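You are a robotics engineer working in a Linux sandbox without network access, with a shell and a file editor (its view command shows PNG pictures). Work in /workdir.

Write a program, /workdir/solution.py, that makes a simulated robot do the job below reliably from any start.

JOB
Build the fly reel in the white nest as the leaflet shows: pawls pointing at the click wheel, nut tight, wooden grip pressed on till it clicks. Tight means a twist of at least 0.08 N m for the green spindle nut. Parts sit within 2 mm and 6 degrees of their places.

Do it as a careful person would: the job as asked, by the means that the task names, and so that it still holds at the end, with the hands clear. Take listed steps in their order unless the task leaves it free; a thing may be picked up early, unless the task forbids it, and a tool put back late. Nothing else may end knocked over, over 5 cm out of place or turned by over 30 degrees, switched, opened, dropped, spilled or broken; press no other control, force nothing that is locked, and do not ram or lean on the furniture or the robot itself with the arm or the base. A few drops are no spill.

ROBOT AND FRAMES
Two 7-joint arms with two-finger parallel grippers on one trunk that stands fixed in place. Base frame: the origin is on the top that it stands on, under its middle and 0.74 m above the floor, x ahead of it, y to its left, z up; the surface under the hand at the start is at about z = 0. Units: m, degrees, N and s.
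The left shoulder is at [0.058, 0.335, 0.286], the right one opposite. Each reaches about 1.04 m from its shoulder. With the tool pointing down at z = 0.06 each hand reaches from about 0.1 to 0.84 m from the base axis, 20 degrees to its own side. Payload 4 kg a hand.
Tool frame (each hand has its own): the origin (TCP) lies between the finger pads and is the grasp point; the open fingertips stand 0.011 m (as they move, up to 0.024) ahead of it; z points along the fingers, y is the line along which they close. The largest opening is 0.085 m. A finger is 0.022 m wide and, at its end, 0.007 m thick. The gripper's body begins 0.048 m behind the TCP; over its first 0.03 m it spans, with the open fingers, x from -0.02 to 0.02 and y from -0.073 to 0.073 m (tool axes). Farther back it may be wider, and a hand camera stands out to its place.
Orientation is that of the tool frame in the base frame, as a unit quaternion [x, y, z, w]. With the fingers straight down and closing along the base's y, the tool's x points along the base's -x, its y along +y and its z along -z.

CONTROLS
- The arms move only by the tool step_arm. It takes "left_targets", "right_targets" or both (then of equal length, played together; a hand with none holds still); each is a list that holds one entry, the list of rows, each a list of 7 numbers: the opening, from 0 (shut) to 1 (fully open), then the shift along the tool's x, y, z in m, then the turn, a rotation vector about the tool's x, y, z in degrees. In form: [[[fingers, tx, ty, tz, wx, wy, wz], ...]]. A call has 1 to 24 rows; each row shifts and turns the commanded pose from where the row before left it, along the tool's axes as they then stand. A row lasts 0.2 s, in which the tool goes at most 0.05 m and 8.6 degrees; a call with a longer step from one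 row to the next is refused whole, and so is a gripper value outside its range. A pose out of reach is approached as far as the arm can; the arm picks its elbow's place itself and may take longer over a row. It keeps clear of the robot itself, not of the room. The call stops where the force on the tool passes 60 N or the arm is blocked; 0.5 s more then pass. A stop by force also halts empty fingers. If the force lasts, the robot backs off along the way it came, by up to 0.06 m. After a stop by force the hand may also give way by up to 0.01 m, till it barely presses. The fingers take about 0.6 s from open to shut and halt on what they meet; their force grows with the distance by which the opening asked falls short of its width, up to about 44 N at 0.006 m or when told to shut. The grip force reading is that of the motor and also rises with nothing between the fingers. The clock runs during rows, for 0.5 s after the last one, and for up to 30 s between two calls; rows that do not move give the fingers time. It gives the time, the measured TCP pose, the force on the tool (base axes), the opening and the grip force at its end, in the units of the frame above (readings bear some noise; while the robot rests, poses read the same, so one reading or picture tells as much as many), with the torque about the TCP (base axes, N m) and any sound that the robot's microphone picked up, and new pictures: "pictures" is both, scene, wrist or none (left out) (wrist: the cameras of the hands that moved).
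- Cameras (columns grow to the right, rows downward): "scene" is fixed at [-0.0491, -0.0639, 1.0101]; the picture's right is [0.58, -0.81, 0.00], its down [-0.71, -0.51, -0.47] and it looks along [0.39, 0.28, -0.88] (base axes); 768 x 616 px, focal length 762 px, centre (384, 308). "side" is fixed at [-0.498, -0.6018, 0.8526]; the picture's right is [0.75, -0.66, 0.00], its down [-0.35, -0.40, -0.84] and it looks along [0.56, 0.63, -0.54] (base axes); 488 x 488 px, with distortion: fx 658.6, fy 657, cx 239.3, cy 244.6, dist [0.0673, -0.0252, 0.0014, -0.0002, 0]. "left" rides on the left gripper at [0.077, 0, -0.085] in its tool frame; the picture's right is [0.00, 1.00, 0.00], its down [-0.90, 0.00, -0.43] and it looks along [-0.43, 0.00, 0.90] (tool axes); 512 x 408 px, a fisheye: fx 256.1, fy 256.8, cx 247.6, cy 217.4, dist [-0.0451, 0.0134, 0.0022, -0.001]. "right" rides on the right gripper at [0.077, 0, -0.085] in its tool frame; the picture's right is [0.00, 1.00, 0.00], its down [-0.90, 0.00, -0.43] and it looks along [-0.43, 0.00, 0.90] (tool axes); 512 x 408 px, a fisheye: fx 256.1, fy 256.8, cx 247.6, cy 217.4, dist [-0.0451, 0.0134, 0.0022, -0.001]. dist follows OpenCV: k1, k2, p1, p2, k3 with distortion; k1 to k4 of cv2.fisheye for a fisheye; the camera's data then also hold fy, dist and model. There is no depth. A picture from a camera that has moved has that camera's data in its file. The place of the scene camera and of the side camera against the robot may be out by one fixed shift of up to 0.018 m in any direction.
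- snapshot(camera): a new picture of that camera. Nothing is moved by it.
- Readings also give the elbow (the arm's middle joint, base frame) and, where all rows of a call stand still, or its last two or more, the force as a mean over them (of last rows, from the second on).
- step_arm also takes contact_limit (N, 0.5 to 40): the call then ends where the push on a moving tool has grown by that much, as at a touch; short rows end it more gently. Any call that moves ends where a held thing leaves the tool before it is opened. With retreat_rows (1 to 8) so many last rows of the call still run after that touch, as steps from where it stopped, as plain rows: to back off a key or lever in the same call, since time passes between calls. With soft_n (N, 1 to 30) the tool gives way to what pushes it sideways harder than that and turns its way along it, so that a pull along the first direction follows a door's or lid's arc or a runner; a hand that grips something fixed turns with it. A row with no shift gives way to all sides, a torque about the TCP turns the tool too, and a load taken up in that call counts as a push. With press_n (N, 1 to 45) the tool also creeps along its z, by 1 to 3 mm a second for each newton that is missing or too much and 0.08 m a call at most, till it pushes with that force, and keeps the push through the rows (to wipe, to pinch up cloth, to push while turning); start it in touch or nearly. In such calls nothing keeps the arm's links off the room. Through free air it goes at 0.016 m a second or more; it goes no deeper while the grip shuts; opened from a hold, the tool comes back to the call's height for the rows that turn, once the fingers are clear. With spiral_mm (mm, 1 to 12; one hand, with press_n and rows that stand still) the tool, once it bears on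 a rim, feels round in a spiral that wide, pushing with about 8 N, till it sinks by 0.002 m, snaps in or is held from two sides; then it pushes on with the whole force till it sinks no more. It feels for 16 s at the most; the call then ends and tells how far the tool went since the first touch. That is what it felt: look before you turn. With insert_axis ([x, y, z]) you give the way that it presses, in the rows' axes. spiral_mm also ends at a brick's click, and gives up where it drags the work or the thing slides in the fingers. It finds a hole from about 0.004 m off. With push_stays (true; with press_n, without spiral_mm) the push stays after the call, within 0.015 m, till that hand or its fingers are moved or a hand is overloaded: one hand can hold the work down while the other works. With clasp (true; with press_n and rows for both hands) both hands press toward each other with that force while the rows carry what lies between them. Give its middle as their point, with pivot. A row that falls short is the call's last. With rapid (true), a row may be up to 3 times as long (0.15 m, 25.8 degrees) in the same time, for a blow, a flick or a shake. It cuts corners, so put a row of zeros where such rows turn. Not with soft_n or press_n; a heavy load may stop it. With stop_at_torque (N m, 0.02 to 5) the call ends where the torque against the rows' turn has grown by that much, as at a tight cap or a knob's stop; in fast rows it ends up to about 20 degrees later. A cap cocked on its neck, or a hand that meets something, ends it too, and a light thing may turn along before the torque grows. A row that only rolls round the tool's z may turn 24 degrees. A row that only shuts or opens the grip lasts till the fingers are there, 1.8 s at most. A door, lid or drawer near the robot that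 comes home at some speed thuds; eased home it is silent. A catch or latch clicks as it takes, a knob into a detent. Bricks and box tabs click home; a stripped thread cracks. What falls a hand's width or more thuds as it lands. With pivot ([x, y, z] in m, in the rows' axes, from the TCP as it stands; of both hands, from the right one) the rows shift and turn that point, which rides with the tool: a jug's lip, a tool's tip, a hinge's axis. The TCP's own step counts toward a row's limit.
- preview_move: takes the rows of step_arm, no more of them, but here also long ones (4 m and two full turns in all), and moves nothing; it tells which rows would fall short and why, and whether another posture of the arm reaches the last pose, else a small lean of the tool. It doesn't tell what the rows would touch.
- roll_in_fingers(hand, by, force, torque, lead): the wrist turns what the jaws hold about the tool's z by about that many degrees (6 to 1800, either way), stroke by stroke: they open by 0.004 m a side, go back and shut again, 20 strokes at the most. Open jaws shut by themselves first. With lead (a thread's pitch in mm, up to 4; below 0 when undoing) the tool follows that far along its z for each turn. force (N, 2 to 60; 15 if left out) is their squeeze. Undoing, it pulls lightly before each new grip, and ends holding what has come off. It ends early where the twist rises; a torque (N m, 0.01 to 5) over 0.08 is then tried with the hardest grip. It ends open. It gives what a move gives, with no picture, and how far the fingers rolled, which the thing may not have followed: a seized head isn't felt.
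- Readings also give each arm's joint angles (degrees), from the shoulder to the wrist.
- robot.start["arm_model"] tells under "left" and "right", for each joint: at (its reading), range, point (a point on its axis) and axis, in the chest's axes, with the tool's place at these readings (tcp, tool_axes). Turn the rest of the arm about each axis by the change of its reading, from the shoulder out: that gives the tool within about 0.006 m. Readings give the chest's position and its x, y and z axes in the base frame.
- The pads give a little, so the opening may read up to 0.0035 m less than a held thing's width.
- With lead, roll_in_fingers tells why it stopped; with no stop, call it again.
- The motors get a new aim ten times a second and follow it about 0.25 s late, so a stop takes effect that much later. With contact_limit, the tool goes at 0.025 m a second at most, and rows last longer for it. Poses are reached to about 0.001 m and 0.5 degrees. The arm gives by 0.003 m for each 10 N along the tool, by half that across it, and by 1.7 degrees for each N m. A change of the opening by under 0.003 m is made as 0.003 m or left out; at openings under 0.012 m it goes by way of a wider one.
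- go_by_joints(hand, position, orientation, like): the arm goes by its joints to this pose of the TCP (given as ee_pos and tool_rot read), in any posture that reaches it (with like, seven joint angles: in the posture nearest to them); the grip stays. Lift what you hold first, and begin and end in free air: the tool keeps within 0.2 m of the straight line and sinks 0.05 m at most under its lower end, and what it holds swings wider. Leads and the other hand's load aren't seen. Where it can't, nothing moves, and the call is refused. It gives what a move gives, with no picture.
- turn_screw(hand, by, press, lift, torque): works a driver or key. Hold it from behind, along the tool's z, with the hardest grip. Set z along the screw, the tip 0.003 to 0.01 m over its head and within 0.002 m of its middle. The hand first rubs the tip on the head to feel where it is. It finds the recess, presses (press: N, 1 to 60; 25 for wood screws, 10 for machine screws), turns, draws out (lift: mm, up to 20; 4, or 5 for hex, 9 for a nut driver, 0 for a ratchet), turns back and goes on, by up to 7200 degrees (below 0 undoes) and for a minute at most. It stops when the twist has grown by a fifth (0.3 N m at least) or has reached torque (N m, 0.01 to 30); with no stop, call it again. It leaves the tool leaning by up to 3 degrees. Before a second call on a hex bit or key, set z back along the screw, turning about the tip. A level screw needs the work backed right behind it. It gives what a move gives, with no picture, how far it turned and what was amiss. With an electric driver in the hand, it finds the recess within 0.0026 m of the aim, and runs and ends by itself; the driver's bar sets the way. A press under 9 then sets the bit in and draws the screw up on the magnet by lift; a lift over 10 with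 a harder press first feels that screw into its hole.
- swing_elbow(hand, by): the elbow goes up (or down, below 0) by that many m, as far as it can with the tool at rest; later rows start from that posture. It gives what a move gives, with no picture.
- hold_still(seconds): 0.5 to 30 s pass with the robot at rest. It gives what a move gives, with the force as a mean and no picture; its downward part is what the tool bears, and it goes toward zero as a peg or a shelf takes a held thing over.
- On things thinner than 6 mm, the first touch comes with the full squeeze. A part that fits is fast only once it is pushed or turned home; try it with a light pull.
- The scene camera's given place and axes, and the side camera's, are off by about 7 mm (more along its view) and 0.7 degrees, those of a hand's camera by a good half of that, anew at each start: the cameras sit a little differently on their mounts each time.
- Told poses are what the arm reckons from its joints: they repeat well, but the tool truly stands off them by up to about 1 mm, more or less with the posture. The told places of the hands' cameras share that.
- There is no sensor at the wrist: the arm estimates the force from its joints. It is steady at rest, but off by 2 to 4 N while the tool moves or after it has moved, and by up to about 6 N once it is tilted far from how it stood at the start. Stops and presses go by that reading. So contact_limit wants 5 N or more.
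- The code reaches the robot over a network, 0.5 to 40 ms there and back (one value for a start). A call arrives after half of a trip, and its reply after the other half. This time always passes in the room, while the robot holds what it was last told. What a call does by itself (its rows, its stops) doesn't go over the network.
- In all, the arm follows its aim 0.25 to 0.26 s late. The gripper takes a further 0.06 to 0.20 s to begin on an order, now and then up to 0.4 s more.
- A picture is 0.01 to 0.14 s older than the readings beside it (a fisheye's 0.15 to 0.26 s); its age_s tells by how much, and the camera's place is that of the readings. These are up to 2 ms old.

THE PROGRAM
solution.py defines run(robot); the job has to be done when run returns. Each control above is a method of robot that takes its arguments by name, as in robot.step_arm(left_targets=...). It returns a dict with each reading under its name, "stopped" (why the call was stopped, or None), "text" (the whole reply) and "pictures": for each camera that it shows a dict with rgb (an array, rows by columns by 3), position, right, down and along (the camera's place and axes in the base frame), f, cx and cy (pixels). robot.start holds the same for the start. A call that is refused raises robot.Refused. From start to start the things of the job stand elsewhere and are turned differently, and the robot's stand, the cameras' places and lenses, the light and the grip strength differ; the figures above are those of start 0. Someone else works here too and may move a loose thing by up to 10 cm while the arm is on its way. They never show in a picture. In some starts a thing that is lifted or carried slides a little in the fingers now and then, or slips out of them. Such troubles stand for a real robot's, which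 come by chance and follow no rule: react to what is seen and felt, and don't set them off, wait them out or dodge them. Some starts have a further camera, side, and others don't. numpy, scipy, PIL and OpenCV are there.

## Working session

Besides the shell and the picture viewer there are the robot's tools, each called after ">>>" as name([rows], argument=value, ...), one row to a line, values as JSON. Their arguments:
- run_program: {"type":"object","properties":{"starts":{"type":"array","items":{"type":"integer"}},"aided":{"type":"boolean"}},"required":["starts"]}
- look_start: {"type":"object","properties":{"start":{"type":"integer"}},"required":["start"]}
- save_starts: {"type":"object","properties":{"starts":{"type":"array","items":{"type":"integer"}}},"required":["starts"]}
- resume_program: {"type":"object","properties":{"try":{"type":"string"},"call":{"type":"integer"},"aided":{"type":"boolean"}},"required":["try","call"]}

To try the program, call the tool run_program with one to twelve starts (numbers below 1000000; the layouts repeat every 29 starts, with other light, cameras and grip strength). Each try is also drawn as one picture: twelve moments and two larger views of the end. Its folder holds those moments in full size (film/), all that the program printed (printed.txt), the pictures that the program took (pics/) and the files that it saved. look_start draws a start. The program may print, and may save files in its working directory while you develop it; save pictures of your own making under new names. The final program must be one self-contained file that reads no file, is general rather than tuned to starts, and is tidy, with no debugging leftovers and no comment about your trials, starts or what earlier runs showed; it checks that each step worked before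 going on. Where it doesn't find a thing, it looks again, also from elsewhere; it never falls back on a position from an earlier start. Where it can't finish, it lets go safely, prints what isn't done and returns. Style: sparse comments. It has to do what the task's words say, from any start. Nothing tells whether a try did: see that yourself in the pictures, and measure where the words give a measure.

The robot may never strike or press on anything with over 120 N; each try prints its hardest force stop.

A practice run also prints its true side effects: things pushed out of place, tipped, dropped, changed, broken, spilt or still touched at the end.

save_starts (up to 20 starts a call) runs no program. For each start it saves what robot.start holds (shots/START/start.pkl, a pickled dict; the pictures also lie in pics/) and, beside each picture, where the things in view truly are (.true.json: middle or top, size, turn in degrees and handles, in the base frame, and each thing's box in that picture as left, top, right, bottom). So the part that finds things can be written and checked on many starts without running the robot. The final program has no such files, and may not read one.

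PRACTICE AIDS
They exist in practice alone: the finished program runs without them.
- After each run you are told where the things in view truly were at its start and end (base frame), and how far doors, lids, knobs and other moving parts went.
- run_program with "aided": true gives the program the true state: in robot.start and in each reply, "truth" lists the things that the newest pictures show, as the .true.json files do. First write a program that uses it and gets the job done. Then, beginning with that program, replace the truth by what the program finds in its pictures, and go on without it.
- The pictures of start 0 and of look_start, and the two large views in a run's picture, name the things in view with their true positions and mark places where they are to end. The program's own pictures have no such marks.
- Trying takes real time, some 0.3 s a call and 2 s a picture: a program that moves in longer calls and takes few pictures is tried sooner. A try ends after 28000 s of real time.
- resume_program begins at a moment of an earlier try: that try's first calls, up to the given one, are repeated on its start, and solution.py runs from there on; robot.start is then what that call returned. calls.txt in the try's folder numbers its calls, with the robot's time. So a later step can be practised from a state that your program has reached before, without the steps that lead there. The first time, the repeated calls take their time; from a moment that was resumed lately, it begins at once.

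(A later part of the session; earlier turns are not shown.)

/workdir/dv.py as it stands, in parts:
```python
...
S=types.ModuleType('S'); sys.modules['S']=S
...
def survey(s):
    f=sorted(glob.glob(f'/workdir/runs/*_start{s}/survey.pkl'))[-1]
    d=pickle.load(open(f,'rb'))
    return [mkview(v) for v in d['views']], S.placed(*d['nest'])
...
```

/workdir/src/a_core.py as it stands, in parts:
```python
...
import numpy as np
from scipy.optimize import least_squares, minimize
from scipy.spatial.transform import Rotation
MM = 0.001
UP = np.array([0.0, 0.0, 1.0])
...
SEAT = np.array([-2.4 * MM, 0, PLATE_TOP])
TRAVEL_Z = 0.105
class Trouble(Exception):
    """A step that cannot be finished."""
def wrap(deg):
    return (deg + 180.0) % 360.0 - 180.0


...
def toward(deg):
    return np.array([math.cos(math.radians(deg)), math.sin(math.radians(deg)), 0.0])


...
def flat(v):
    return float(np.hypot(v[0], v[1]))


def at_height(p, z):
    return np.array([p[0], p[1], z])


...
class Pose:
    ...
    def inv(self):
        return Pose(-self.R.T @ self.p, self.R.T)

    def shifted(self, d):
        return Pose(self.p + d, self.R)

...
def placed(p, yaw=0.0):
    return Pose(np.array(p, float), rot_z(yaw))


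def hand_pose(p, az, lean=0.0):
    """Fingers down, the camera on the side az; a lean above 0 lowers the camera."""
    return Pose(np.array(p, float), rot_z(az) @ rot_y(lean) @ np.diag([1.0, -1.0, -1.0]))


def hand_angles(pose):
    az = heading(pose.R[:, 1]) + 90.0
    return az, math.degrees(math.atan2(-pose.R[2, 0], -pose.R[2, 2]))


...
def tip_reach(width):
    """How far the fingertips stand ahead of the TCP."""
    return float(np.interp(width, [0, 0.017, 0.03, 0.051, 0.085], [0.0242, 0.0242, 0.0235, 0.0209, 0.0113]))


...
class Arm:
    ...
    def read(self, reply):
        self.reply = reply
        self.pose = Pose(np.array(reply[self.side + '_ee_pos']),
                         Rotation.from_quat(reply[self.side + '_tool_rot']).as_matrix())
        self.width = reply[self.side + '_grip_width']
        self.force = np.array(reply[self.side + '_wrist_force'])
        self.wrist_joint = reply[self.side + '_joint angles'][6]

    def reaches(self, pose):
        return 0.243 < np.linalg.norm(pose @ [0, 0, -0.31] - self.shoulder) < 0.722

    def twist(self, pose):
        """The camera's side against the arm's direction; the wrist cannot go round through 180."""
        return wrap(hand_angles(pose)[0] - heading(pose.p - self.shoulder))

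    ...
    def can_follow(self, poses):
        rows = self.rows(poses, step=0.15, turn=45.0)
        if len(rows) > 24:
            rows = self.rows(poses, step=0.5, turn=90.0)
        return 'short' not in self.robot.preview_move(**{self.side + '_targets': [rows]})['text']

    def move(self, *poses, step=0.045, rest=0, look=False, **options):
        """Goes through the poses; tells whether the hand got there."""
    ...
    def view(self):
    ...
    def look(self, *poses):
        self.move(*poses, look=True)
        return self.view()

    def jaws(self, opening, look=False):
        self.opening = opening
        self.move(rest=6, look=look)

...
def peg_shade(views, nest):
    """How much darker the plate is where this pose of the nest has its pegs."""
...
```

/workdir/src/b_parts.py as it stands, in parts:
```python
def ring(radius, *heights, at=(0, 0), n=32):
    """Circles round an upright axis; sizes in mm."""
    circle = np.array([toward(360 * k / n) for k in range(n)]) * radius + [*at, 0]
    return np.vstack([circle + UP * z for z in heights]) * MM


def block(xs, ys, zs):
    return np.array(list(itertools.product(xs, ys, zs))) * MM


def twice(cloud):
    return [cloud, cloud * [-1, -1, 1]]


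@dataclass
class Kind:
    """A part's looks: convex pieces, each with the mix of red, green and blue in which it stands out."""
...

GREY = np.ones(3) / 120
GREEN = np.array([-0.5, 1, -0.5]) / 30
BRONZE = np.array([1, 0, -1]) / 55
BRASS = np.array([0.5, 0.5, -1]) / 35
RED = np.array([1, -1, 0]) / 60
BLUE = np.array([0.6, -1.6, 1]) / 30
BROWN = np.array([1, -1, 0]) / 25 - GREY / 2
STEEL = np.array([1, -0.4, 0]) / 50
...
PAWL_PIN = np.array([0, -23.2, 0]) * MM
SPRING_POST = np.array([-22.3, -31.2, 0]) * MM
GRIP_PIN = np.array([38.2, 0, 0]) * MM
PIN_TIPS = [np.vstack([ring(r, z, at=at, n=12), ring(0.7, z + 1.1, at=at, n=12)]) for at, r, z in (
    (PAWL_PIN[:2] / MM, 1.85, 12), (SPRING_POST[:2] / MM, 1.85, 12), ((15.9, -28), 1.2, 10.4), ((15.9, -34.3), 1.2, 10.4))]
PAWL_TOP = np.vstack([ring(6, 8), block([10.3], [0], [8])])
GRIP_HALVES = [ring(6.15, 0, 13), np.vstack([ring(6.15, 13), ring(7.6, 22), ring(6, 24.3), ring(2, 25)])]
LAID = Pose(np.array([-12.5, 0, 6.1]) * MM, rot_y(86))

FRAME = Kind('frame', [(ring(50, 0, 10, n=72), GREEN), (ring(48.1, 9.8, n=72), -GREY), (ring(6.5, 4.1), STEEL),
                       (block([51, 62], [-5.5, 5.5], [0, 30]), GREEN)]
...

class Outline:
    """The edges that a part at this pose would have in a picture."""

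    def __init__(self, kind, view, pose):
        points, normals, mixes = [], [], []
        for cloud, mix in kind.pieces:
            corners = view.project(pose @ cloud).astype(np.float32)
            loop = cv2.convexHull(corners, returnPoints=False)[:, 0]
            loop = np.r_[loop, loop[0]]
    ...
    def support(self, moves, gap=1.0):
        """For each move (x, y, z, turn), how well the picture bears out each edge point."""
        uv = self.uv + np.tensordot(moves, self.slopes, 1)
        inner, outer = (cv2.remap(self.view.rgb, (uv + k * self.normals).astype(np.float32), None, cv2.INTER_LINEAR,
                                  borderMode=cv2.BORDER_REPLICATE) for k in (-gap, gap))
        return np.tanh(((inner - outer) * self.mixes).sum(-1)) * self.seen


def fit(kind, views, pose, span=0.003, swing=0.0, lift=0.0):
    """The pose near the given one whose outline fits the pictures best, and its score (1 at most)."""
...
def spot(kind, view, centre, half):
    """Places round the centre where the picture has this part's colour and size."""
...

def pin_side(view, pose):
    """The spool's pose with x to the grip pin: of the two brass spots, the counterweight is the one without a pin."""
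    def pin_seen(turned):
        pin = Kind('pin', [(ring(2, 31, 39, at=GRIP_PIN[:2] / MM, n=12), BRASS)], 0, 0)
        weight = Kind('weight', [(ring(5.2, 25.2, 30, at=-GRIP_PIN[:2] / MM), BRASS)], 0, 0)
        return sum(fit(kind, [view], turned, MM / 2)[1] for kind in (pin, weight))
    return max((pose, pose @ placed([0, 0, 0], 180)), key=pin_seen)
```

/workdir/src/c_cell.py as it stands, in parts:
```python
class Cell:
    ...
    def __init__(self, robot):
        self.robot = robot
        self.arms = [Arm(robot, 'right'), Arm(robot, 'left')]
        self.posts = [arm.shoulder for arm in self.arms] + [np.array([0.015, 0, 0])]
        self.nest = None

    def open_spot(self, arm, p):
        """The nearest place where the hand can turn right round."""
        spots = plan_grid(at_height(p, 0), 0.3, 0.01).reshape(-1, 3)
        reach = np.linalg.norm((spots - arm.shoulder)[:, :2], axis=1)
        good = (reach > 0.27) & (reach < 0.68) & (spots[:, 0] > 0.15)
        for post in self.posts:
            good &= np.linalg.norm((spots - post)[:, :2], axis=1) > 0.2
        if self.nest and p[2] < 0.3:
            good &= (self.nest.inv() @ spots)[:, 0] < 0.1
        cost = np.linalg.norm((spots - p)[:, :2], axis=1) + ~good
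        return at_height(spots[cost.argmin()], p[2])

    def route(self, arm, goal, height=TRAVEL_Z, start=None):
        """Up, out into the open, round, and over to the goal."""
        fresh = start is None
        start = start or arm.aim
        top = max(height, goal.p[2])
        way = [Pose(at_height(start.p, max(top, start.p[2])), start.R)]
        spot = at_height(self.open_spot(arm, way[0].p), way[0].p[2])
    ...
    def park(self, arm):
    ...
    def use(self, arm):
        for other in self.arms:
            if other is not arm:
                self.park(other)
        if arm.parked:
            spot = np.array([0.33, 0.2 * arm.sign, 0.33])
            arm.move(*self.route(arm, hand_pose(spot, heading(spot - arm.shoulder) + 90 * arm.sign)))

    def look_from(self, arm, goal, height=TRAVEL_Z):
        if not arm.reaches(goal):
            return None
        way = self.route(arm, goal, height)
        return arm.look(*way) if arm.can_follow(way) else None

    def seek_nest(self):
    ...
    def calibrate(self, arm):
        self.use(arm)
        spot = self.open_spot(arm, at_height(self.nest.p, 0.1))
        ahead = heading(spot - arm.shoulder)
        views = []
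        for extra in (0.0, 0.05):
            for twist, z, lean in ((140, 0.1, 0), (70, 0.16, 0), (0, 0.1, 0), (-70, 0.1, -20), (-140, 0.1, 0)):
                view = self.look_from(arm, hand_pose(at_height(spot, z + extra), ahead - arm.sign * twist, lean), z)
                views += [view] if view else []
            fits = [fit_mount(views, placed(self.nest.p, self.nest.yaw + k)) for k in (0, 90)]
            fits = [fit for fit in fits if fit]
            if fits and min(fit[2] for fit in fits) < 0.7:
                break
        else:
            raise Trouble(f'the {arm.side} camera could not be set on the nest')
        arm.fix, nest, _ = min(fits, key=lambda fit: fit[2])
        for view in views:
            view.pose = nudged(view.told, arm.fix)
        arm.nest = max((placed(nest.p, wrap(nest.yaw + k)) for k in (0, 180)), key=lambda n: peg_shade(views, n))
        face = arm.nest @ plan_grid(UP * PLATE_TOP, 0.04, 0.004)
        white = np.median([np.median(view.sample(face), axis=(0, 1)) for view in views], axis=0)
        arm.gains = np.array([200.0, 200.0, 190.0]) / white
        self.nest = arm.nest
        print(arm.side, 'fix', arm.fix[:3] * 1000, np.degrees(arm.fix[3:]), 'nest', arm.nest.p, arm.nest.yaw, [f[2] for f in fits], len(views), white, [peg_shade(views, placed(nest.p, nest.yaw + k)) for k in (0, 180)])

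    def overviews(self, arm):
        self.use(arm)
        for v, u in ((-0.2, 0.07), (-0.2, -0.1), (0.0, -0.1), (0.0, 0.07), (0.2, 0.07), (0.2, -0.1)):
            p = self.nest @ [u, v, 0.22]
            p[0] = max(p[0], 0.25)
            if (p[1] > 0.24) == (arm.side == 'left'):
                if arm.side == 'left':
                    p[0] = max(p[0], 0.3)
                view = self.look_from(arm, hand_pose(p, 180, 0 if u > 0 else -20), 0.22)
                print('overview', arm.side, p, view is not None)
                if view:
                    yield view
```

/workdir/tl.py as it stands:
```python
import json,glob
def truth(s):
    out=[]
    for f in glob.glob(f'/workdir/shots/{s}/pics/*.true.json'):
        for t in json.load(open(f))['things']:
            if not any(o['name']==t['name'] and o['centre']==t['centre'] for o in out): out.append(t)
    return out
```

```bash
cd /workdir && python3 - <<'EOF'
s=open('src/b_parts.py').read()
a=s.index("@dataclass\nclass Kind"); b=s.index("GREY = np.ones(3)")
s=s[:a]+'''@dataclass(eq=False)
class Kind:
    """A part: convex pieces, each with the colour mix in which it stands out, and how it is held."""
    name: str
    pieces: list
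    radius: float = 0.0
    top: float = 0.0
    tint: tuple = None
    width: float = 0.0
    hold_z: float = 0.0
    hold_x: float = 0.0
    sides: tuple = tuple(range(0, 360, 15))
    turns: bool = False
    bulk: np.ndarray = None

    def __post_init__(self):
        if self.bulk is None:
            self.bulk = np.vstack([cloud[::3] for cloud, _ in self.pieces])
        self.extent = float(np.linalg.norm(self.bulk[:, :2], axis=1).max())


'''+s[b:]
a=s.index("FRAME = Kind("); b=s.index("class Outline:")
s=s[:a]+'''WEIGHT = ring(5.2, 25.2, 30, at=-GRIP_PIN[:2] / MM)
PIN = ring(2, 31, 39, at=GRIP_PIN[:2] / MM, n=12)
ALONG = (180, 165, 195, 0, 15, -15)

FRAME = Kind('frame', [(ring(50, 0, 10, n=72), GREEN), (ring(48.1, 9.8, n=72), -GREY), (ring(6.5, 4.1), STEEL),
                       (block([51, 62], [-5.5, 5.5], [0, 30]), GREEN)]
             + [(pin, STEEL) for tip in PIN_TIPS for pin in twice(tip)],
             0.05, 0.01, (-0.54, 0.27), width=0.008, hold_z=0.033, turns=True,
             bulk=np.vstack([ring(50, 10, n=60), ring(2, 20, 40, 60, n=4), block([52], [-5, 5], [30]),
                             block([66], range(-35, 36, 7), [20, 38])] + [p[::4] for t in PIN_TIPS for p in twice(t)]))
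WHEEL = Kind('click wheel', [(ring(11.4, 0, 7), BRONZE), (ring(11.4, 7), BRONZE), (ring(4.15, 7), -BRONZE)],
             0.012, 0.007, (0.33, 0.41), width=0.023, hold_z=0.0018)
PAWL = Kind('pawl', [(np.vstack([PAWL_TOP, PAWL_TOP * [1, 1, 0]]), RED), (PAWL_TOP, RED), (ring(2.2, 8), -RED)],
            0.006, 0.008, (0.8, 0.08), width=0.012, hold_z=0.004, sides=(180, 165, 195, 150, 210, 25, -25), turns=True)
SPRING = Kind('spring', [(ring(5.5, 0, 8), BLUE - GREY / 3), (ring(5.5, 8), BLUE), (ring(2.3, 8), -GREY),
                         (block([6, 42], [-0.8, 0.8], [0, 8]), BLUE - GREY / 3)],
              0.0055, 0.008, (-0.21, -0.38), width=0.011, hold_z=0.0045, sides=ALONG, turns=True,
              bulk=np.vstack([ring(5.5, 8, n=10), block(range(6, 43, 6), [0], [8])]))
BEARING = Kind('bearing', [(ring(7.9, 8), GREY), (ring(4.1, 8), -GREY)],
               0.008, 0.008, (0.04, 0.05), width=0.016, hold_z=0.0018)
SPACER = Kind('spacer', [(ring(7, 0, 14), BRASS), (ring(7, 14), GREY), (ring(4.2, 14), -GREY)],
              0.007, 0.014, (0.12, 0.44), width=0.014, hold_z=0.003)
SPOOL = Kind('spool', [(ring(49, 25.2, n=72), GREY), (ring(4.1, 34.2), -GREY), (WEIGHT, BRASS),
                       (ring(5, 25.2, 27.4, at=GRIP_PIN[:2] / MM), BRASS)]
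             + [(ring(3.5, 25.5, at=26 * toward(a)[:2], n=12), BRONZE - GREY) for a in range(15, 360, 30)],
             0.049, 0.025, width=0.023, hold_z=0.027, turns=True,
             bulk=np.vstack([ring(49, 12, 25, n=48), ring(11, 34, n=8), WEIGHT[::4], PIN[::3]]))
NUT = Kind('nut', [(np.vstack([ring(10.8, 0, 12), ring(5, 14.3)]), GREEN - GREY / 3)],
           0.011, 0.012, (-0.56, 0.29), width=0.0215, hold_z=0.003)
LYING_GRIP = Kind('grip', [(LAID @ half, BROWN) for half in GRIP_HALVES], 0.007, 0.008, (0.33, 0.17),
                  width=0.015, hold_z=0.0012, hold_x=0.0095, sides=ALONG, turns=True)
GRIP = Kind('grip', [(half, BROWN) for half in GRIP_HALVES], 0.0077, 0.02, (0.33, 0.17), width=0.015, hold_z=0.012)
RUSTY = Kind('rusty bearing', [(ring(11, 0, 11), BROWN), (ring(4, 11), -GREY)], 0.011, 0.011)


'''+s[b:]
a=s.index("def pin_side(")
s=s[:a]+'''def pin_side(view, pose):
    """The spool's pose with x to the grip pin and not to the counterweight."""
    brass = Kind('brass', [(PIN, BRASS), (WEIGHT, BRASS)])
    return max((pose, pose @ placed([0, 0, 0], 180)), key=lambda turned: fit(brass, [view], turned, MM)[1])


@dataclass(eq=False)
class Part:
    kind: Kind
    pose: Pose
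    score: float = 0.0


def identify(kind, view, p):
    """Fits a part of this kind, turned any way, to a spot of the picture."""
    if kind is FRAME:
        pose, score = fit(kind, [view], fit(kind, [view], placed(p), 0.012)[0], 0.002, 180)
    elif kind is SPOOL:
        centred = fit(kind, [view], placed(p), 0.004, 15)[0]
        pose = max((centred @ placed([0, 0, 0], a) for a in range(0, 180, 30)),
                   key=lambda turned: Outline(kind, view, turned).support(np.zeros((1, 4))).mean())
        pose, score = fit(kind, [view], pin_side(view, pose), 0.002)
    else:
        pose, score = fit(kind, [view], placed(p), 0.007, 180)
    part = Part(kind, pose, score)
    if kind is LYING_GRIP:
        away = at_height(p - view.pose.p, 0) / (view.pose.p[2] - p[2])
        rivals = [part] + [Part(rival, *fit(rival, [view], placed(p - lift * away), 0.006))
                           for rival, lift in ((GRIP, 0.005), (RUSTY, 0.0))]
        part = max(rivals, key=lambda rival: rival.score)
    return part
'''
open('src/b_parts.py','w').write(s)
EOF
cat > t.py <<'EOF'
from dv import *
import time,collections
R=collections.defaultdict(list)
for s in [29,30,31,32,4,34,35,36,37,38,39,40,41,25]:
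    views,nest=survey(s); T=truth(s%29); t0=time.time()
    for n,K in KN.items():
        if K not in (S.FRAME,S.SPOOL,S.SPRING,S.LYING_GRIP): continue
        tp=[tpose(t) for t in T if t['name']==n]; best=[[] for _ in tp]
        for v in views:
            for p in S.spot(K,v,S.at_height(v.pose.p,0),0.25):
                u=nest.inv()@p
                if not(u[0]<0.15 and abs(u[1])<0.36): continue
                part=S.identify(K,v,p); pose,sc=part.pose,part.score
                d=[S.flat(pose.p-q.p) for q in tp]; i=int(np.argmin(d))
                if d[i]<0.012: best[i].append((round(sc,2),round(d[i]*1000),round(S.wrap(pose.yaw-tp[i].yaw)))+(('X',) if part.kind is not K else ()))
                else: R[n+' false'].append((round(sc,2),s,np.round(u[:2],2).tolist(),part.kind is K))
        for b in best: R[n].append((s,b))
    print(s,round(time.time()-t0,1),end='; ')
print()
for n in KN:
    if not R[n]: continue
    print(n,'counts',[len(b) for s,b in R[n]])
    print('   best',[max(b) if b else s for s,b in R[n]])
    print('   wrong',[x for s,b in R[n] for x in b if abs(x[2])>8 or len(x)>3])
    print('   false',len(R[n+' false']),sorted(R[n+' false'])[::-1][:12])
EOF
cat >> dv.py <<'EOF'
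KN={'fly reel frame':S.FRAME,'bronze click wheel':S.WHEEL,'red pawl':S.PAWL,'pawl spring':S.SPRING,'small spool bearing':S.BEARING,'brass bearing spacer':S.SPACER,'fly reel spool':S.SPOOL,'green spindle nut':S.NUT,'wooden grip':S.LYING_GRIP}
def tpose(t):
    c=S.at_height(t['centre'],0); y=t['yaw']; n=t['name']
    if n=='pawl spring': return S.placed(c-0.0183*S.toward(y+90),y+90)
    if n=='red pawl': return S.placed(c+0.002*S.toward(y),y+180)
    if n=='wooden grip': return S.placed(c,y+180)
    if n=='fly reel frame': return S.placed(c-0.008*S.toward(y+90),y+90)
    return S.placed(c,y)
EOF
python3 t.py | sed 's/np.float64//g'
```

```text
29 3.5; 30 4.1; 31 4.2; 32 4.4; 4 4.7; 34 4.2; 35 4.4; 36 3.1; 37 4.5; 38 4.4; 39 4.4; 40 4.2; 41 4.4; 25 4.6; 
fly reel frame counts [3, 4, 4, 4, 4, 4, 3, 2, 3, 3, 3, 3, 4, 4]
   best [(0.36, 1, 1), (0.48, 1, 0), (0.58, 2, 0), (0.51, 1, 0), (0.5, 1, 1), (0.48, 2, 0), (0.46, 1, 1), (0.43, 2, 1), (0.53, 1, 0), (0.47, 1, 0), (0.57, 1, 0), (0.59, 1, 0), (0.59, 1, 0), (0.43, 1, 0)]
   wrong [(0.23, 1, 180), (0.34, 2, -180)]
   false 2 [(0.09, 40, [-0.02, 0.25], True), (0.07, 35, [0.1, 0.14], True)]
pawl spring counts [3, 2, 4, 2, 3, 3, 4, 2, 4, 4, 3, 2, 2, 4, 3, 4, 2, 2, 4, 3, 3, 4, 4, 4, 2, 4, 2, 2]
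   best [(0.57, 1, 0), (0.69, 1, 0), (0.72, 1, 1), (0.7, 1, 0), (0.62, 1, 0), (0.65, 3, 0), (0.7, 0, 0), (0.57, 1, 0), (0.71, 1, 0), (0.67, 1, 0), (0.69, 2, 1), (0.64, 2, -1), (0.69, 1, 0), (0.65, 1, 0), (0.62, 2, 0), (0.68, 1, 0), (0.72, 1, 1), (0.66, 2, -1), (0.65, 1, -1), (0.62, 2, 0), (0.65, 1, 1), (0.67, 1, 0), (0.63, 1, 0), (0.66, 2, 0), (0.68, 1, 0), (0.67, 1, 0), (0.52, 1, 0), (0.7, 2, 0)]
   wrong []
   false 60 [(0.49, 36, [0.11, -0.06], True), (0.42, 38, [-0.04, -0.2], True), (0.42, 29, [0.11, -0.02], True), (0.38, 37, [-0.01, -0.3], True), (0.36, 38, [0.12, 0.06], True), (0.32, 37, [-0.02, -0.3], True), (0.31, 25, [-0.03, -0.3], True), (0.22, 25, [-0.03, -0.3], True), (0.19, 4, [0.13, -0.31], True), (0.19, 4, [-0.01, -0.3], True), (0.18, 41, [0.14, -0.35], True), (0.18, 39, [0.02, -0.34], True)]
fly reel spool counts [2, 3, 3, 3, 4, 2, 3, 2, 3, 3, 2, 2, 3, 2]
   best [(0.86, 0, 0), (0.92, 1, 0), (0.87, 1, 0), (0.91, 0, 0), (0.94, 0, 0), (0.88, 2, 0), (0.93, 1, 0), (0.87, 1, 0), (0.93, 2, 0), (0.89, 2, -1), (0.94, 1, 0), (0.86, 0, 0), (0.89, 1, 0), (0.83, 0, 0)]
   wrong [(0.46, 1, 179)]
   false 129 [(0.16, 36, [0.09, -0.25], True), (0.16, 29, [0.06, -0.22], True), (0.15, 39, [0.02, -0.22], True), (0.15, 36, [0.12, -0.25], True), (0.14, 34, [0.02, -0.2], True), (0.13, 39, [-0.0, -0.22], True), (0.13, 36, [0.06, -0.21], True), (0.13, 34, [0.03, -0.2], True), (0.13, 25, [0.08, -0.25], True), (0.13, 25, [0.08, -0.25], True), (0.12, 35, [0.12, -0.13], True), (0.12, 35, [0.03, -0.24], True)]
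wooden grip counts [3, 4, 8, 2, 4, 6, 4, 4, 4, 4, 4, 2, 4, 4]
   best [(0.71, 2, 0), (0.6, 0, 0), (0.58, 2, -1), (0.64, 1, 2), (0.71, 1, 0), (0.62, 1, 0), (0.54, 1, 1), (0.56, 1, 0), (0.56, 0, 0), (0.5, 2, 0), (0.55, 1, -1), (0.69, 1, 1), (0.55, 1, 0), (0.49, 0, -2)]
   wrong [(0.55, 3, 167), (0.45, 2, -180), (0.46, 2, -180), (0.52, 3, 178), (0.44, 1, -176), (0.54, 1, -179), (0.34, 9, 32, 'X'), (0.53, 1, 176), (0.51, 2, -179), (0.46, 1, -179)]
   false 30 [(0.9, 30, [-0.03, -0.34], False), (0.89, 37, [-0.03, -0.34], False), (0.89, 30, [-0.03, -0.34], False), (0.88, 36, [-0.03, -0.34], False), (0.86, 32, [-0.03, -0.34], False), (0.86, 29, [-0.03, -0.34], False), (0.85, 41, [-0.03, -0.34], False), (0.85, 37, [-0.03, -0.34], False), (0.84, 39, [-0.03, -0.34], False), (0.84, 32, [-0.03, -0.34], False), (0.83, 40, [-0.03, -0.34], False), (0.83, 39, [-0.03, -0.34], False)]
```

```bash
cd /workdir && python3 - <<'EOF'
s=open('src/b_parts.py').read()
a=s.index("def identify(")
s=s[:a]+'''def identify(kind, view, p):
    """Fits a part of this kind, turned any way, to a spot of the picture."""
    if kind is SPOOL:
        centred = fit(kind, [view], placed(p), 0.004, 15)[0]
        pose = max((centred @ placed([0, 0, 0], a) for a in range(0, 180, 30)),
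                   key=lambda turned: Outline(kind, view, turned).support(np.zeros((1, 4))).mean())
        return Part(kind, *fit(kind, [view], pin_side(view, pose), 0.002))
    if kind is FRAME:
        rivals = [Part(kind, *fit(kind, [view], fit(kind, [view], placed(p), 0.012)[0], 0.002, 180))]
    else:
        rivals = [Part(kind, *fit(kind, [view], placed(p), 0.007, 180))]
    if kind in (FRAME, LYING_GRIP):
        rivals.append(Part(kind, *fit(kind, [view], rivals[0].pose @ placed([0, 0, 0], 180), 0.002, 10)))
    if kind is LYING_GRIP:
        away = at_height(p - view.pose.p, 0) / (view.pose.p[2] - p[2])
        rivals += [Part(rival, *fit(rival, [view], placed(p - lift * away), 0.006))
                   for rival, lift in ((GRIP, 0.005), (RUSTY, 0.0))]
    return max(rivals, key=lambda rival: rival.score)


def overlap(a, b):
    return (flat(a.pose.p - b.pose.p) < a.kind.radius + b.kind.radius - 0.003
            or np.linalg.norm((a.pose @ a.kind.bulk - b.pose.p)[:, :2], axis=1).min() < b.kind.radius - 0.001)
'''
s=s.replace("""    bulk: np.ndarray = None
""","""    bulk: np.ndarray = None
    least: float = 0.3
""").replace("width=0.008, hold_z=0.033, turns=True,","width=0.008, hold_z=0.033, turns=True, least=0.25,").replace("width=0.016, hold_z=0.0018)","width=0.016, hold_z=0.0018, least=0.5)").replace("width=0.014, hold_z=0.003)","width=0.014, hold_z=0.003, least=0.4)").replace("width=0.023, hold_z=0.027, turns=True,","width=0.023, hold_z=0.027, turns=True, least=0.4,")
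open('src/b_parts.py','w').write(s)

s=open('src/c_cell.py').read()
s='''

def hand_boxes(opening):
    """Middles and half sizes of boxes round the fingers, their links, the body, the wrist and the camera."""
    w, tip = opening / 2, tip_reach(opening)
    spans = [((-0.02, 0.02), (-0.073, 0.073), (-0.08, -0.048)), ((-0.045, 0.045), (-0.045, 0.045), (-0.3, -0.075)),
             ((0.03, 0.1), (-0.03, 0.03), (-0.12, -0.07))]
    for s, (half, thick, back, front) in itertools.product((1, -1), (
            (0.011, 0.0075, 0.014, 0), (0.0135, 0.02, 0.04, 0.014), (0.02, 0.04, 0.072, 0.04))):
        spans.append(((-half, half), (s * w, s * (w + thick)), (tip - back, tip - front)))
    return np.mean(spans, axis=2), np.ptp(spans, axis=2) / 2


def surroundings():
    """Points on the nest's edge, the leaflets and the neighbouring kits, in the nest's axes."""
    along = range(-69, 70, 6)
    edge = [block(along, [-67, 67], [6]), block([-69, 69], along, [6])]
    leaflets = [block([(160 if v < 330 else 115) + z / 2], [v], [z]) for v in range(-500, 501, 15) for z in range(0, 280, 15)]
    kits = [block(range(-240, 160, 15), range(-490, -410, 25), range(40, 201, 40)),
            block(range(-120, 130, 15), range(-400, -329, 14), [15]),
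            block(range(-300, 120, 15), range(365, 500, 25), [25, 60])]
    return np.vstack(edge + leaflets + kits)
'''+s
s=s.replace("""        self.nest = None

""","""        self.nest = None
        self.parts = []
        self.built = []
        self.fixed = None

    def obstacles(self, but=None):
        return np.vstack([self.fixed] + [part.pose @ part.kind.bulk for part in self.parts + self.built if part is not but])

    def awkward(self, arm, pose, opening, points):
        \"\"\"A cost that grows as the hand at this pose nears things or the end of the wrist's turn.\"\"\"
        if not arm.reaches(pose):
            return math.inf
        near = pose.inv() @ points[np.linalg.norm(points - pose @ [0, 0, -0.1], axis=1) < 0.22]
        middles, halves = hand_boxes(opening)
        gaps = np.linalg.norm(np.maximum(np.abs(near[:, None] - middles) - halves, 0), axis=2).min(0, initial=1.0)
        wanted = np.array([0.015] * 3 + [0.005, 0.007, 0.01] * 2)
        tight = np.maximum(1 - gaps / wanted, 0)
        return 5 * tight.max() + 20 * (gaps < 0.001).any() + max(0, abs(arm.twist(pose)) - 135) / 15

""",1)
s=s.replace("""        if self.nest and p[2] < 0.3:
            good &= (self.nest.inv() @ spots)[:, 0] < 0.1
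""","""        if self.nest and p[2] < 0.3:
            u, v, _ = (self.nest.inv() @ spots).T
            good &= (u < 0.08) & (np.abs(v) < 0.27)
""")
s=s.replace("""        self.nest = arm.nest
        print(""","""        self.nest = arm.nest
        columns = [ring(55, *range(20, 360, 20), at=post[:2] / MM, n=20) for post in self.posts]
        self.fixed = np.vstack([self.nest @ surroundings()] + columns)
        print(""").replace("[f[2] for f in fits], len(views), white, [peg_shade(views, placed(nest.p, nest.yaw + k)) for k in (0, 180)])","min(f[2] for f in fits), len(views))  # dev")
a=s.index("    def overviews(")
s=s[:a]+'''    def look_over(self, arm, p, height=0.22, lean=0.0, azimuths=(180, 140, 220, 90, 270)):
        self.use(arm)
        arm.opening = 0.085
        for az in azimuths:
            goal = hand_pose(at_height(p, height), az, lean)
            view = abs(arm.twist(goal)) < 160 and self.look_from(arm, goal, height)
            if view:
                return view
        return None

    def overviews(self, arm, **options):
        for v, u in ((-0.2, 0.07), (-0.2, -0.1), (0.0, -0.1), (0.0, 0.07), (0.2, 0.07), (0.2, -0.1)):
            p = self.nest @ [u, v, 0]
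            if (p[1] > 0.24) == (arm.side == 'left'):
                p[0] = max(p[0], 0.3 if arm.side == 'left' else 0.25)
                view = self.look_over(arm, p, lean=0 if u > 0 else -20, **options)
                if view:
                    yield view

    def may_lie_at(self, p, kind):
        u, v, _ = self.nest.inv() @ p
        on_nest = abs(u) < 0.068 and abs(v) < 0.066
        return (u < 0.165 and abs(v) < 0.39 and (kind is FRAME or not on_nest)
                and min(flat(p - post) for post in self.posts) > 0.055)

    def sightings(self, kind, view, centre, half):
        kind = LYING_GRIP if kind is GRIP else kind
        spots = [p for p in spot(kind, view, at_height(centre, 0), half) if self.may_lie_at(p, kind)]
        found = [identify(kind, view, p) for p in spots]
        return [part for part in found if part.kind is not RUSTY and part.score > part.kind.least]

    def take_stock(self, views, needed):
        """Picks the best sighting for each part that is needed."""
        self.parts = []
        for kind in sorted(dict.fromkeys(needed), key=lambda kind: -kind.radius):
            found = [part for view in views for part in self.sightings(kind, view, view.pose.p, 0.26)]
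            chosen = []
            for part in sorted(found, key=lambda part: 0.3 * (abs((self.nest.inv() @ part.pose.p)[1]) > 0.315) - part.score):
                if len(chosen) < needed.count(kind) and not any(overlap(other, part) for other in self.parts + chosen):
                    chosen.append(part)
            self.parts += chosen
        for part in self.parts:  # dev
            print('stock', part.kind.name, part.pose.p[:2], round(part.pose.yaw), round(part.score, 2))  # dev
        return len(self.parts) == len(needed)

    def find_again(self, part, view):
        """Updates the part's pose from a picture, also if it has been moved; tells whether it was seen."""
        there = Part(part.kind, *fit(part.kind, [view], part.pose, 0.004, 12))
        found = [there] if there.score > part.kind.least + 0.1 else []
        if not found or part.kind in (FRAME, SPOOL, LYING_GRIP):
            found += self.sightings(part.kind, view, part.pose.p, 0.012 if found else 0.14)
        others = [other for other in self.parts + self.built if other is not part]
        found = [seen for seen in found if not any(overlap(other, seen) for other in others)]
        if found:
            best = max(found, key=lambda seen: seen.score - 2 * flat(seen.pose.p - part.pose.p))
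            print('  seen', part.kind.name, (best.pose.p - part.pose.p)[:2] * 1000, round(wrap(best.pose.yaw - part.pose.yaw), 1), round(best.score, 2))  # dev
            part.kind, part.pose = best.kind, best.pose
        return bool(found)
'''
open('src/c_cell.py','w').write(s)
EOF
cat > src/d_job.py <<'EOF'


ORDER = [FRAME, WHEEL, PAWL, PAWL, SPRING, SPRING, BEARING, SPACER, BEARING, SPOOL, NUT, LYING_GRIP]
SPINDLE_TOP = 60.6 * MM
PIN_TOP = 13.3 * MM
FLOOR = 3 * MM
TOUCH = 7


class Again(Exception):
    """A part is not where or as it should be; the step starts over."""


def hold_pose(kind, side, lean):
    """The hand's pose in the part's axes; a leaning hand takes it near the fingertips' low corner."""
    pose = hand_pose([0, 0, 0], side, lean)
    low = 1.0 if lean >= 0 else -1.0
    z = kind.hold_z if not lean or kind.hold_z > 0.01 else 0.0013
    corner = [kind.hold_x, 0, z] + low * toward(side) * max(0.011 * (1 - abs(lean) / 35), -0.002)
    return pose.shifted(corner - pose @ [0.011 * low, 0, tip_reach(kind.width)])


def raised(pose, by):
    return pose.shifted(UP * by)


def carry_height(kind):
    return TRAVEL_Z + max(0.0, kind.hold_z - 0.005)


class Job(Cell):
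    def plan(self, part, targets, leans, sides=None):
        """An arm, a hold and one of the targets such that the part can be both taken and put."""
        kind, points = part.kind, self.obstacles(part)
        height = carry_height(kind)
        for arm in sorted(self.arms, key=lambda arm: arm.parked):
            holds = [(hold_pose(kind, side, lean), abs(lean) / 15 + 0.1 * i * (len(kind.sides) < 24))
                     for lean in leans for i, side in enumerate(sides or kind.sides)]
            picks = [(extra + self.awkward(arm, part.pose @ hold, kind.width + 0.012, points), hold) for hold, extra in holds]
            picks = sorted((pick for pick in picks if pick[0] < 20), key=lambda pick: pick[0])[:14]
            plans = []
            for cost, hold in picks:
                swing = arm.twist(part.pose @ hold)
                puts = [(self.awkward(arm, target @ hold, kind.width + 0.006, points)
                         + abs(arm.twist(target @ hold) - swing) / 300, i) for i, target in enumerate(targets)]
                plans += [(cost + put + abs(swing - arm.twist(arm.aim)) / 600, hold, targets[i])
                          for put, i in sorted(puts)[:2] if put < 20]
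            for cost, hold, target in sorted(plans, key=lambda plan: plan[0]):
                self.use(arm)
                arm.opening = kind.width + 0.012
                pick = part.pose @ hold
                way = self.route(arm, pick, height)
                if arm.can_follow(way) and arm.can_follow(way + self.route(arm, target @ hold, height, pick)):
                    print('plan', kind.name, arm.side, np.round(hand_angles(pick)), np.round(hand_angles(target @ hold)), round(cost, 1))  # dev
                    return arm, hold, target
                print('  no way', kind.name, arm.side, np.round(hand_angles(pick)), np.round(hand_angles(target @ hold)), round(cost, 1))  # dev
        return None

    def take(self, arm, part, hold):
        """Grips the part where it lies; gives its pose in the hand's axes."""
        kind, expected = part.kind, part.pose
        side = hand_angles(expected @ hold)[0]
        arm.opening = kind.width + 0.012
        above = expected @ hold
        way = self.route(arm, Pose(at_height(above.p, carry_height(kind)), above.R), carry_height(kind))
        for lift in (None, kind.bulk[:, 2].max() - kind.hold_z + 0.008):
            view = arm.look(*way) if lift is None else arm.look(raised(part.pose @ hold, lift))
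            keep(view, 'take', part.kind, part.pose)  # dev
            if not self.find_again(part, view):
                self.search(part)
                raise Again('it was not where it had been seen')
            if not kind.turns:
                part.pose = placed(part.pose.p, side - hand_angles(hold)[0])
            if part.kind is not kind or flat(part.pose.p - expected.p) > 0.008 or abs(wrap(part.pose.yaw - expected.yaw)) > 20:
                raise Again('it lay elsewhere')
        grasp = part.pose @ hold
        arm.move(grasp, step=0.004, contact_limit=TOUCH)
        print('  down', (arm.pose.p - grasp.p) * 1000, arm.reply['stopped'], arm.force)  # dev
        if arm.pose.p[2] > grasp.p[2] + 0.0015:
            raise Again('the fingers met something')
        arm.jaws(0.0, look=True)
        view = arm.view()
        part.pose, score = fit(kind, [view], part.pose, 0.003, 10)
        keep(view, 'closed', part.kind, part.pose)  # dev
        held = view.hand.inv() @ part.pose
        print('  closed', arm.width, round(score, 2), (hold @ held).p * 1000, round((hold @ held).yaw, 1))  # dev
        if not -0.004 < arm.width - kind.width < 0.002 or score < kind.least / 2:
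            raise Again('the fingers did not get it')
        return held

    def carry(self, arm, part, held, over):
        """Takes the held part to this pose and looks at how it sits in the fingers there."""
        height = carry_height(part.kind)
        arm.move(raised(arm.aim, 0.012), step=0.006)
        view = arm.look(*self.route(arm, over @ held.inv(), height))
        pose, score = fit(part.kind, [view], view.hand @ held, 0.004, 10)
        keep(view, 'hover', part.kind, pose)  # dev
        now = view.hand.inv() @ pose
        slid = held.inv() @ now
        print('  carried', arm.width, round(score, 2), slid.p * 1000, round(slid.yaw, 1), arm.reply['stopped'])  # dev
        if arm.width < part.kind.width - 0.005:
            self.search(part)
            raise Again('it slipped out of the fingers')
        return now, view

    def let_go(self, arm, part, rise):
        arm.jaws(part.kind.width + 0.006)
        return arm.look(raised(arm.aim, 0.01), raised(arm.aim, rise))

    def search(self, part):
        raise Trouble(f'the {part.kind.name} was lost')

    def free_spots(self, part, extent):
        """Poses on clear table in easy reach of the right arm."""
        points = self.obstacles(part)
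        points = points[points[:, 2] < 0.07, :2]
        spots = self.nest @ block(range(-200, 101, 15), range(-270, 271, 15), [0])
        room = cKDTree(points).query(spots[:, :2])[0] - extent
        reach = np.linalg.norm((spots - self.arms[0].shoulder)[:, :2], axis=1)
        good = (room > 0.012) & (reach > 0.3) & (reach < 0.68) & (np.abs(self.nest.inv() @ spots).max(1) > 0.07)
        for post in self.posts:
            good &= np.linalg.norm((spots - post)[:, :2], axis=1) > 0.19
        cost = np.linalg.norm(spots - part.pose.p, axis=1) + np.linalg.norm(spots - self.nest.p, axis=1) - 5 * np.minimum(room, 0.045)
        chosen = []
        for p in spots[good][cost[good].argsort()]:
            if len(chosen) < 4 and all(flat(p - other) > 0.05 for other in chosen):
                chosen.append(p)
        return [placed(p, yaw) for p in chosen for yaw in range(0, 360, 30)]

    def shift(self, part, plan):
        arm, hold, target = plan
        held, _ = self.carry(arm, part, self.take(arm, part, hold), raised(target, 0.012))
        arm.move(raised(target @ held.inv(), -0.002), step=0.003, contact_limit=5)
        print('  set down', (arm.pose @ held).p - target.p, arm.reply['stopped'])  # dev
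        part.pose = target
        return arm

    def fetch(self, part, targets):
        """Brings a part that lies awkwardly to a clear spot."""
        plan = self.plan(part, targets, (0, -15, 15, -30, 30))
        if not plan:
            raise Trouble(f'the {part.kind.name} lies out of reach')
        arm = self.shift(part, plan)
        self.find_again(part, self.let_go(arm, part, 0.04))

    def pick_for(self, part, targets, leans=(0,)):
        plan = self.plan(part, targets, leans)
        if not plan:
            self.fetch(part, self.free_spots(part, part.kind.extent))
            raise Again('it had to be moved first')
        arm, hold, target = plan
        return arm, self.take(arm, part, hold), target

    def see_frame(self, view):
        frame = self.built[0]
        pose, score = fit(FRAME, [view], frame.pose, 0.003, 2, 0.001)
        keep(view, 'frame', FRAME, pose)  # dev
        print('  frame', (frame.pose.inv() @ pose).p * 1000, round(pose.yaw - frame.pose.yaw, 2), round(score, 2))  # dev
        return pose

    def lower(self, arm, goal, entry):
        """Down to the goal till it touches; gives how far above the goal the hand stopped."""
        near = raised(goal, entry + 0.003)
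        arm.move(near, step=0.005, rest=1)
        print('  lag', (arm.pose.p - near.p) * 1000)  # dev
        arm.move(goal, step=0.003, contact_limit=TOUCH)
        print('  lowered', (arm.pose.p - goal.p) * 1000, arm.reply['stopped'], arm.force, arm.reply.get('sound'))  # dev
        return arm.pose.p[2] - goal.p[2]

    def done(self, part, pose):
        part.pose = pose
        self.parts.remove(part)
        self.built.append(part)

    def put_frame(self, part):
        arm, held, _ = self.pick_for(part, [self.nest @ placed(SEAT)], (0, -15, 15, -30, 30))
        seat = arm.nest @ placed(SEAT)
        held, view = self.carry(arm, part, held, raised(seat, 0.022))
        self.lower(arm, raised(seat @ held.inv(), -0.003), 0.012)
        view = self.let_go(arm, part, 0.05)
        self.done(part, seat)
        part.pose = self.see_frame(view)

    def put_on(self, part, places, top, drop):
        """Threads a part onto the spindle or a pin; places are in the frame's axes."""
        frame = self.built[0].pose
        arm, held, target = self.pick_for(part, [frame @ place for place in places])
        place = frame.inv() @ target
        entry = top - place.p[2]
        held, view = self.carry(arm, part, held, raised(target, entry + 0.012))
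        target = self.see_frame(view) @ place
        self.lower(arm, raised(target @ held.inv(), drop), entry - drop)
        if part.kind is NUT:
            return arm, target
        view = self.let_go(arm, part, 0.07 - min(place.p[2], 0.04))
        frame = self.see_frame(view)
        pose, score = fit(part.kind, [view], frame @ place, 0.002, 15)
        keep(view, 'placed', part.kind, pose)  # dev
        print('  placed', ((frame @ place).inv() @ pose).p * 1000, round(wrap(pose.yaw - (frame @ place).yaw), 1), round(score, 2))  # dev
        self.done(part, pose)
        return arm, place

    def stand_grip(self, part):
        spots = self.free_spots(part, part.kind.extent)
        upright = [spot_ @ LAID.inv() for spot_ in spots]
        plan = self.plan(part, upright, (-55,), (180,))
        if not plan:
            arm, points, hold = self.arms[0], self.obstacles(part), hold_pose(part.kind, 180, -55)
            handy = [s for s in spots if abs(abs(arm.twist(s @ hold)) - 90) < 35 and self.awkward(arm, s @ hold, 0.03, points) < 3]
            self.fetch(part, handy)
            raise Again('it had to be moved first')
        arm = self.shift(part, plan)
        part.kind, part.pose = GRIP, placed((part.pose @ LAID).p)
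        self.find_again(part, self.let_go(arm, part, 0.04))

    def step(self, kind):
        part = min((part for part in self.parts if part.kind.name == kind.name), key=lambda part: flat(part.pose.p - self.nest.p))
        around = lambda z: [placed([0, 0, z * MM], yaw) for yaw in range(0, 360, 15)]
        if kind is FRAME:
            self.put_frame(part)
        elif kind in (PAWL, SPRING):
            first = placed(PAWL_PIN + UP * FLOOR, 90) if kind is PAWL else placed(SPRING_POST + UP * FLOOR)
            frame = self.built[0].pose
            places = [p for p in (first, placed([0, 0, 0], 180) @ first)
                      if all(flat((frame @ p).p - b.pose.p) > 0.005 for b in self.built[1:])]
            self.put_on(part, places, PIN_TOP, 0.005 if kind is PAWL else 0.002)
        elif kind is SPOOL:
            self.put_on(part, [placed([0, 0, 0.013], -90)], SPINDLE_TOP, -0.002)
        elif kind is NUT:
            arm, target = self.put_on(part, around(49), SPINDLE_TOP, 0)
            for k in range(4):
                reply = self.robot.roll_in_fingers(hand=arm.side, by=1080, force=15, torque=0.12, lead=1.0)
                arm.read(reply)
                arm.aim, arm.opening = arm.pose, arm.width
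                print(reply['text'][:400], arm.pose.p, hand_angles(arm.pose))
            keep(self.let_go(arm, part, 0.04), 'nut', NUT, target)
            self.done(part, target)
        elif kind is LYING_GRIP:
            if part.kind is LYING_GRIP:
                self.stand_grip(part)
                raise Again('it had to be stood up first')
            spool = self.built[-2].pose
            arm, held, target = self.pick_for(part, [spool @ placed(GRIP_PIN + UP * 0.0275, yaw) for yaw in range(0, 360, 15)])
            place = spool.inv() @ target
            held, view = self.carry(arm, part, held, raised(target, 0.024))
            spool2, score = fit(SPOOL, [view], spool, 0.003, 15, 0.001)
            keep(view, 'spool', SPOOL, spool2)
            print('  spool', (spool.inv() @ spool2).p * 1000, spool2.yaw - spool.yaw, score)
            goal = spool2 @ place @ held.inv()
            self.lower(arm, goal, 0.0125)
            arm.move(raised(goal, -0.012), step=0.002, contact_limit=40)
            print(arm.reply['text'], arm.pose.p - goal.p)
            keep(self.let_go(arm, part, 0.04), 'grip', GRIP, spool2 @ place)
        else:
            z = {WHEEL: 4.1, SPACER: 19.1, BEARING: 33.1 if any(b.kind is SPACER for b in self.built) else 11.1}[kind]
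            self.put_on(part, around(z), SPINDLE_TOP, -0.002)

    def build(self):
        self.seek_nest()
        views = []
        for arm in self.arms:
            self.calibrate(arm)
            views += self.overviews(arm)
        if not self.take_stock(views, ORDER):
            raise Trouble('not all parts were found')
        for kind in ORDER:
            for attempt in range(5):
                try:
                    self.step(kind)
                    break
                except Again as why:
                    print('AGAIN', kind.name, why)  # dev
            else:
                raise Trouble(f'the {kind.name} could not be fitted')


def run(robot):
    job = Job(robot)
    try:
        job.build()
    except Trouble as trouble:
        print('Not finished:', trouble)
    finally:  # dev
        pickle.dump(KEPT, open('kept.pkl', 'wb'))  # dev
    for arm in job.arms:
        job.park(arm)
EOF
cat > src/dev_keep.py <<'EOF'


import pickle
np.set_printoptions(precision=2, suppress=True, linewidth=200)
KEPT = []
def keep(v, tag, kind, pose):
    d = dict(v.__dict__); d['gains'] = np.ones(3); d['rgb'] = np.clip(v.rgb, 0, 255).astype(np.uint8)
    for k in ('told', 'pose', 'hand'): d[k] = (d[k].p, d[k].R)
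    KEPT.append((tag, [n for n, k in globals().items() if k is kind][0], (pose.p, pose.R), d))
EOF
sed -i 's/^from scipy.optimize import least_squares, minimize/from scipy.optimize import least_squares\nfrom scipy.spatial import cKDTree/' src/a_core.py
cat > mk.sh <<'EOF'
#!/bin/sh
cd /workdir
if [ "$1" = final ]; then cat src/a_core.py src/b_parts.py src/c_cell.py src/d_job.py | grep -v '# dev$' > solution.py
else cat src/a_core.py src/b_parts.py src/c_cell.py src/dev_keep.py src/d_job.py > solution.py; fi
python3 -c "import solution" && wc solution.py
EOF
chmod +x mk.sh; ./mk.sh
```

```text
 1039  5972 49154 solution.py
```

>>> run_program(starts=[31])

```text
start 31: the program ran to its end; ended at 258 s after 158 calls; force stops 0; side effects: none; picture: runs/009_start31/film.png
truly, at the start (base frame, m): fly reel frame middle [0.31, 0.289, 0.031], turned 3.0 degrees; bronze click wheel middle [0.219, 0.065, 0.004], turned -128.0 degrees; red pawl middle [0.168, -0.001, 0.004], turned -35.0 degrees; pawl spring middle [0.219, 0.196, 0.004], turned -3.0 degrees; small spool bearing middle [0.269, -0.06, 0.004], turned 60.0 degrees; red pawl middle [0.19, -0.083, 0.004], turned -58.0 degrees; pawl spring middle [0.087, 0.042, 0.004], turned -175.0 degrees; small spool bearing middle [0.201, 0.142, 0.004], turned 52.0 degrees; brass bearing spacer middle [0.45, 0.272, 0.007], turned -21.0 degrees; fly reel spool middle [0.424, -0.068, 0.02], turned 67.0 degrees; green spindle nut middle [0.139, 0.084, 0.007], turned -92.0 degrees; wooden grip middle [0.266, 0.038, 0.007], turned -30.0 degrees; fly reel leaflet middle [0.627, 0.055, 0.133], turned -95.0 degrees; knurled rotor nut middle [0.362, -0.266, 0.007], turned -95.0 degrees; rusty bearing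 middle [0.292, -0.26, 0.006], turned -95.0 degrees; care kit case middle [0.358, 0.598, 0.012], turned -95.0 degrees
truly, at the end (base frame, m): fly reel frame middle [0.363, 0.08, 0.037], turned -96.0 degrees; bronze click wheel middle [0.355, 0.081, 0.016], turned -151.0 degrees; red pawl middle [0.323, -0.034, 0.004], turned -60.0 degrees; pawl spring middle [0.219, 0.196, 0.004], turned -3.0 degrees; small spool bearing middle [0.269, -0.06, 0.004], turned 60.0 degrees; red pawl middle [0.19, -0.083, 0.004], turned -58.0 degrees; pawl spring middle [0.087, 0.042, 0.004], turned -175.0 degrees; small spool bearing middle [0.201, 0.142, 0.004], turned 52.0 degrees; brass bearing spacer middle [0.45, 0.272, 0.007], turned -21.0 degrees; fly reel spool middle [0.424, -0.068, 0.02], turned 67.0 degrees; green spindle nut middle [0.139, 0.084, 0.007], turned -92.0 degrees; wooden grip middle [0.266, 0.038, 0.007], turned -30.0 degrees; pink swab carton middle [0.178, 0.658, 0.031], turned -95.0 degrees; gear brush middle [0.19, 0.791, 0.045], turned -95.0 degrees; white oiler middle [0.171, 0.59, 0.04], turned -95.0 degrees; yellow grease jar middle [0.185, 0.733, 0.021], turned -95.0 degrees

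  down [-0.08 -1.23  0.5 ] None [-0.6 -0.1  0.4]
  closed 0.0119 0.18 [ 1.   -0.14 -0.42] -0.3
  carried 0.0119 0.16 [0.12 0.06 0.  ] -0.7 None
  set down [-0. -0. -0.] stopped in row 5 (right hand): the force on the tool changed by as much as was asked; the commanded pose now lies on the row's line, as far along as the tool got
  seen pawl [-0.88 -0.41] -3.1 0.58
AGAIN pawl it had to be moved first
plan pawl right [-63.  -0.] [-60.  -0.] 0.0
  seen pawl [0.16 0.49] 1.5 0.64
  seen pawl [-0.12 -0.34] 1.5 0.41
  down [ 0.36 -0.59 -0.2 ] None [-1.2  1.4 -0.7]
  closed 0.0119 0.16 [ 0.53 -0.14  0.39] 0.6
  carried 0.0119 0.17 [-0.06  0.16  0.  ] -1.8 None
  set down [0. 0. 0.] stopped in row 5 (right hand): the force on the tool changed by as much as was asked; the commanded pose now lies on the row's line, as far along as the tool got
  seen pawl [0.37 0.22] -1.4 0.57
AGAIN pawl it had to be moved first
plan pawl right [-61.  -0.] [-60.  -0.] 0.0
  seen pawl [0.13 0.07] 0.0 0.61
  seen pawl [-0.18  0.2 ] 1.2 0.43
  down [ 0.2  -0.84 -0.2 ] None [-0.2  0.7 -0.3]
  closed 0.0119 0.18 [ 0.68 -0.06  0.11] 1.0
  carried 0.0119 0.17 [ 0.06 -0.06 -0.  ] 0.7 None
  set down [ 0. -0. -0.] stopped in row 5 (right hand): the force on the tool changed by as much as was asked; the commanded pose now lies on the row's line, as far along as the tool got
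  seen pawl [ 0.07 -1.14] -2.3 0.58
AGAIN pawl it had to be moved first
plan pawl right [-62.  -0.] [-60.  -0.] 0.0
  seen pawl [0.37 0.27] 0.9 0.63
  seen pawl [-0.2  -0.05] 0.7 0.38
  down [ 0.08  0.37 -0.2 ] None [0.2 1.4 0.2]
  closed 0.0119 0.16 [-0.18 -0.02  0.01] 0.7
  carried 0.0119 0.17 [-0.   -0.06  0.  ] 0.7 None
  set down [-0.  0. -0.] stopped in row 5 (right hand): the force on the tool changed by as much as was asked; the commanded pose now lies on the row's line, as far along as the tool got
  seen pawl [-0.24  0.01] -2.8 0.55
AGAIN pawl it had to be moved first
plan pawl right [-63.  -0.] [-60.  -0.] 0.0
  seen pawl [0.28 0.25] 0.9 0.61
  seen pawl [-0.18 -0.02] 0.0 0.41
  down [ 0.17 -0.08 -0.4 ] None [-0.4  1.1  0.5]
  closed 0.0119 0.15 [-0.26 -0.14  0.5 ] -0.2
  carried 0.0119 0.16 [0.22 0.22 0.  ] -0.0 None
  set down [ 0. -0.  0.] stopped in row 5 (right hand): the force on the tool changed by as much as was asked; the commanded pose now lies on the row's line, as far along as the tool got
  seen pawl [0.48 0.63] -1.7 0.6
AGAIN pawl it had to be moved first
Not finished: the pawl could not be fitted
```

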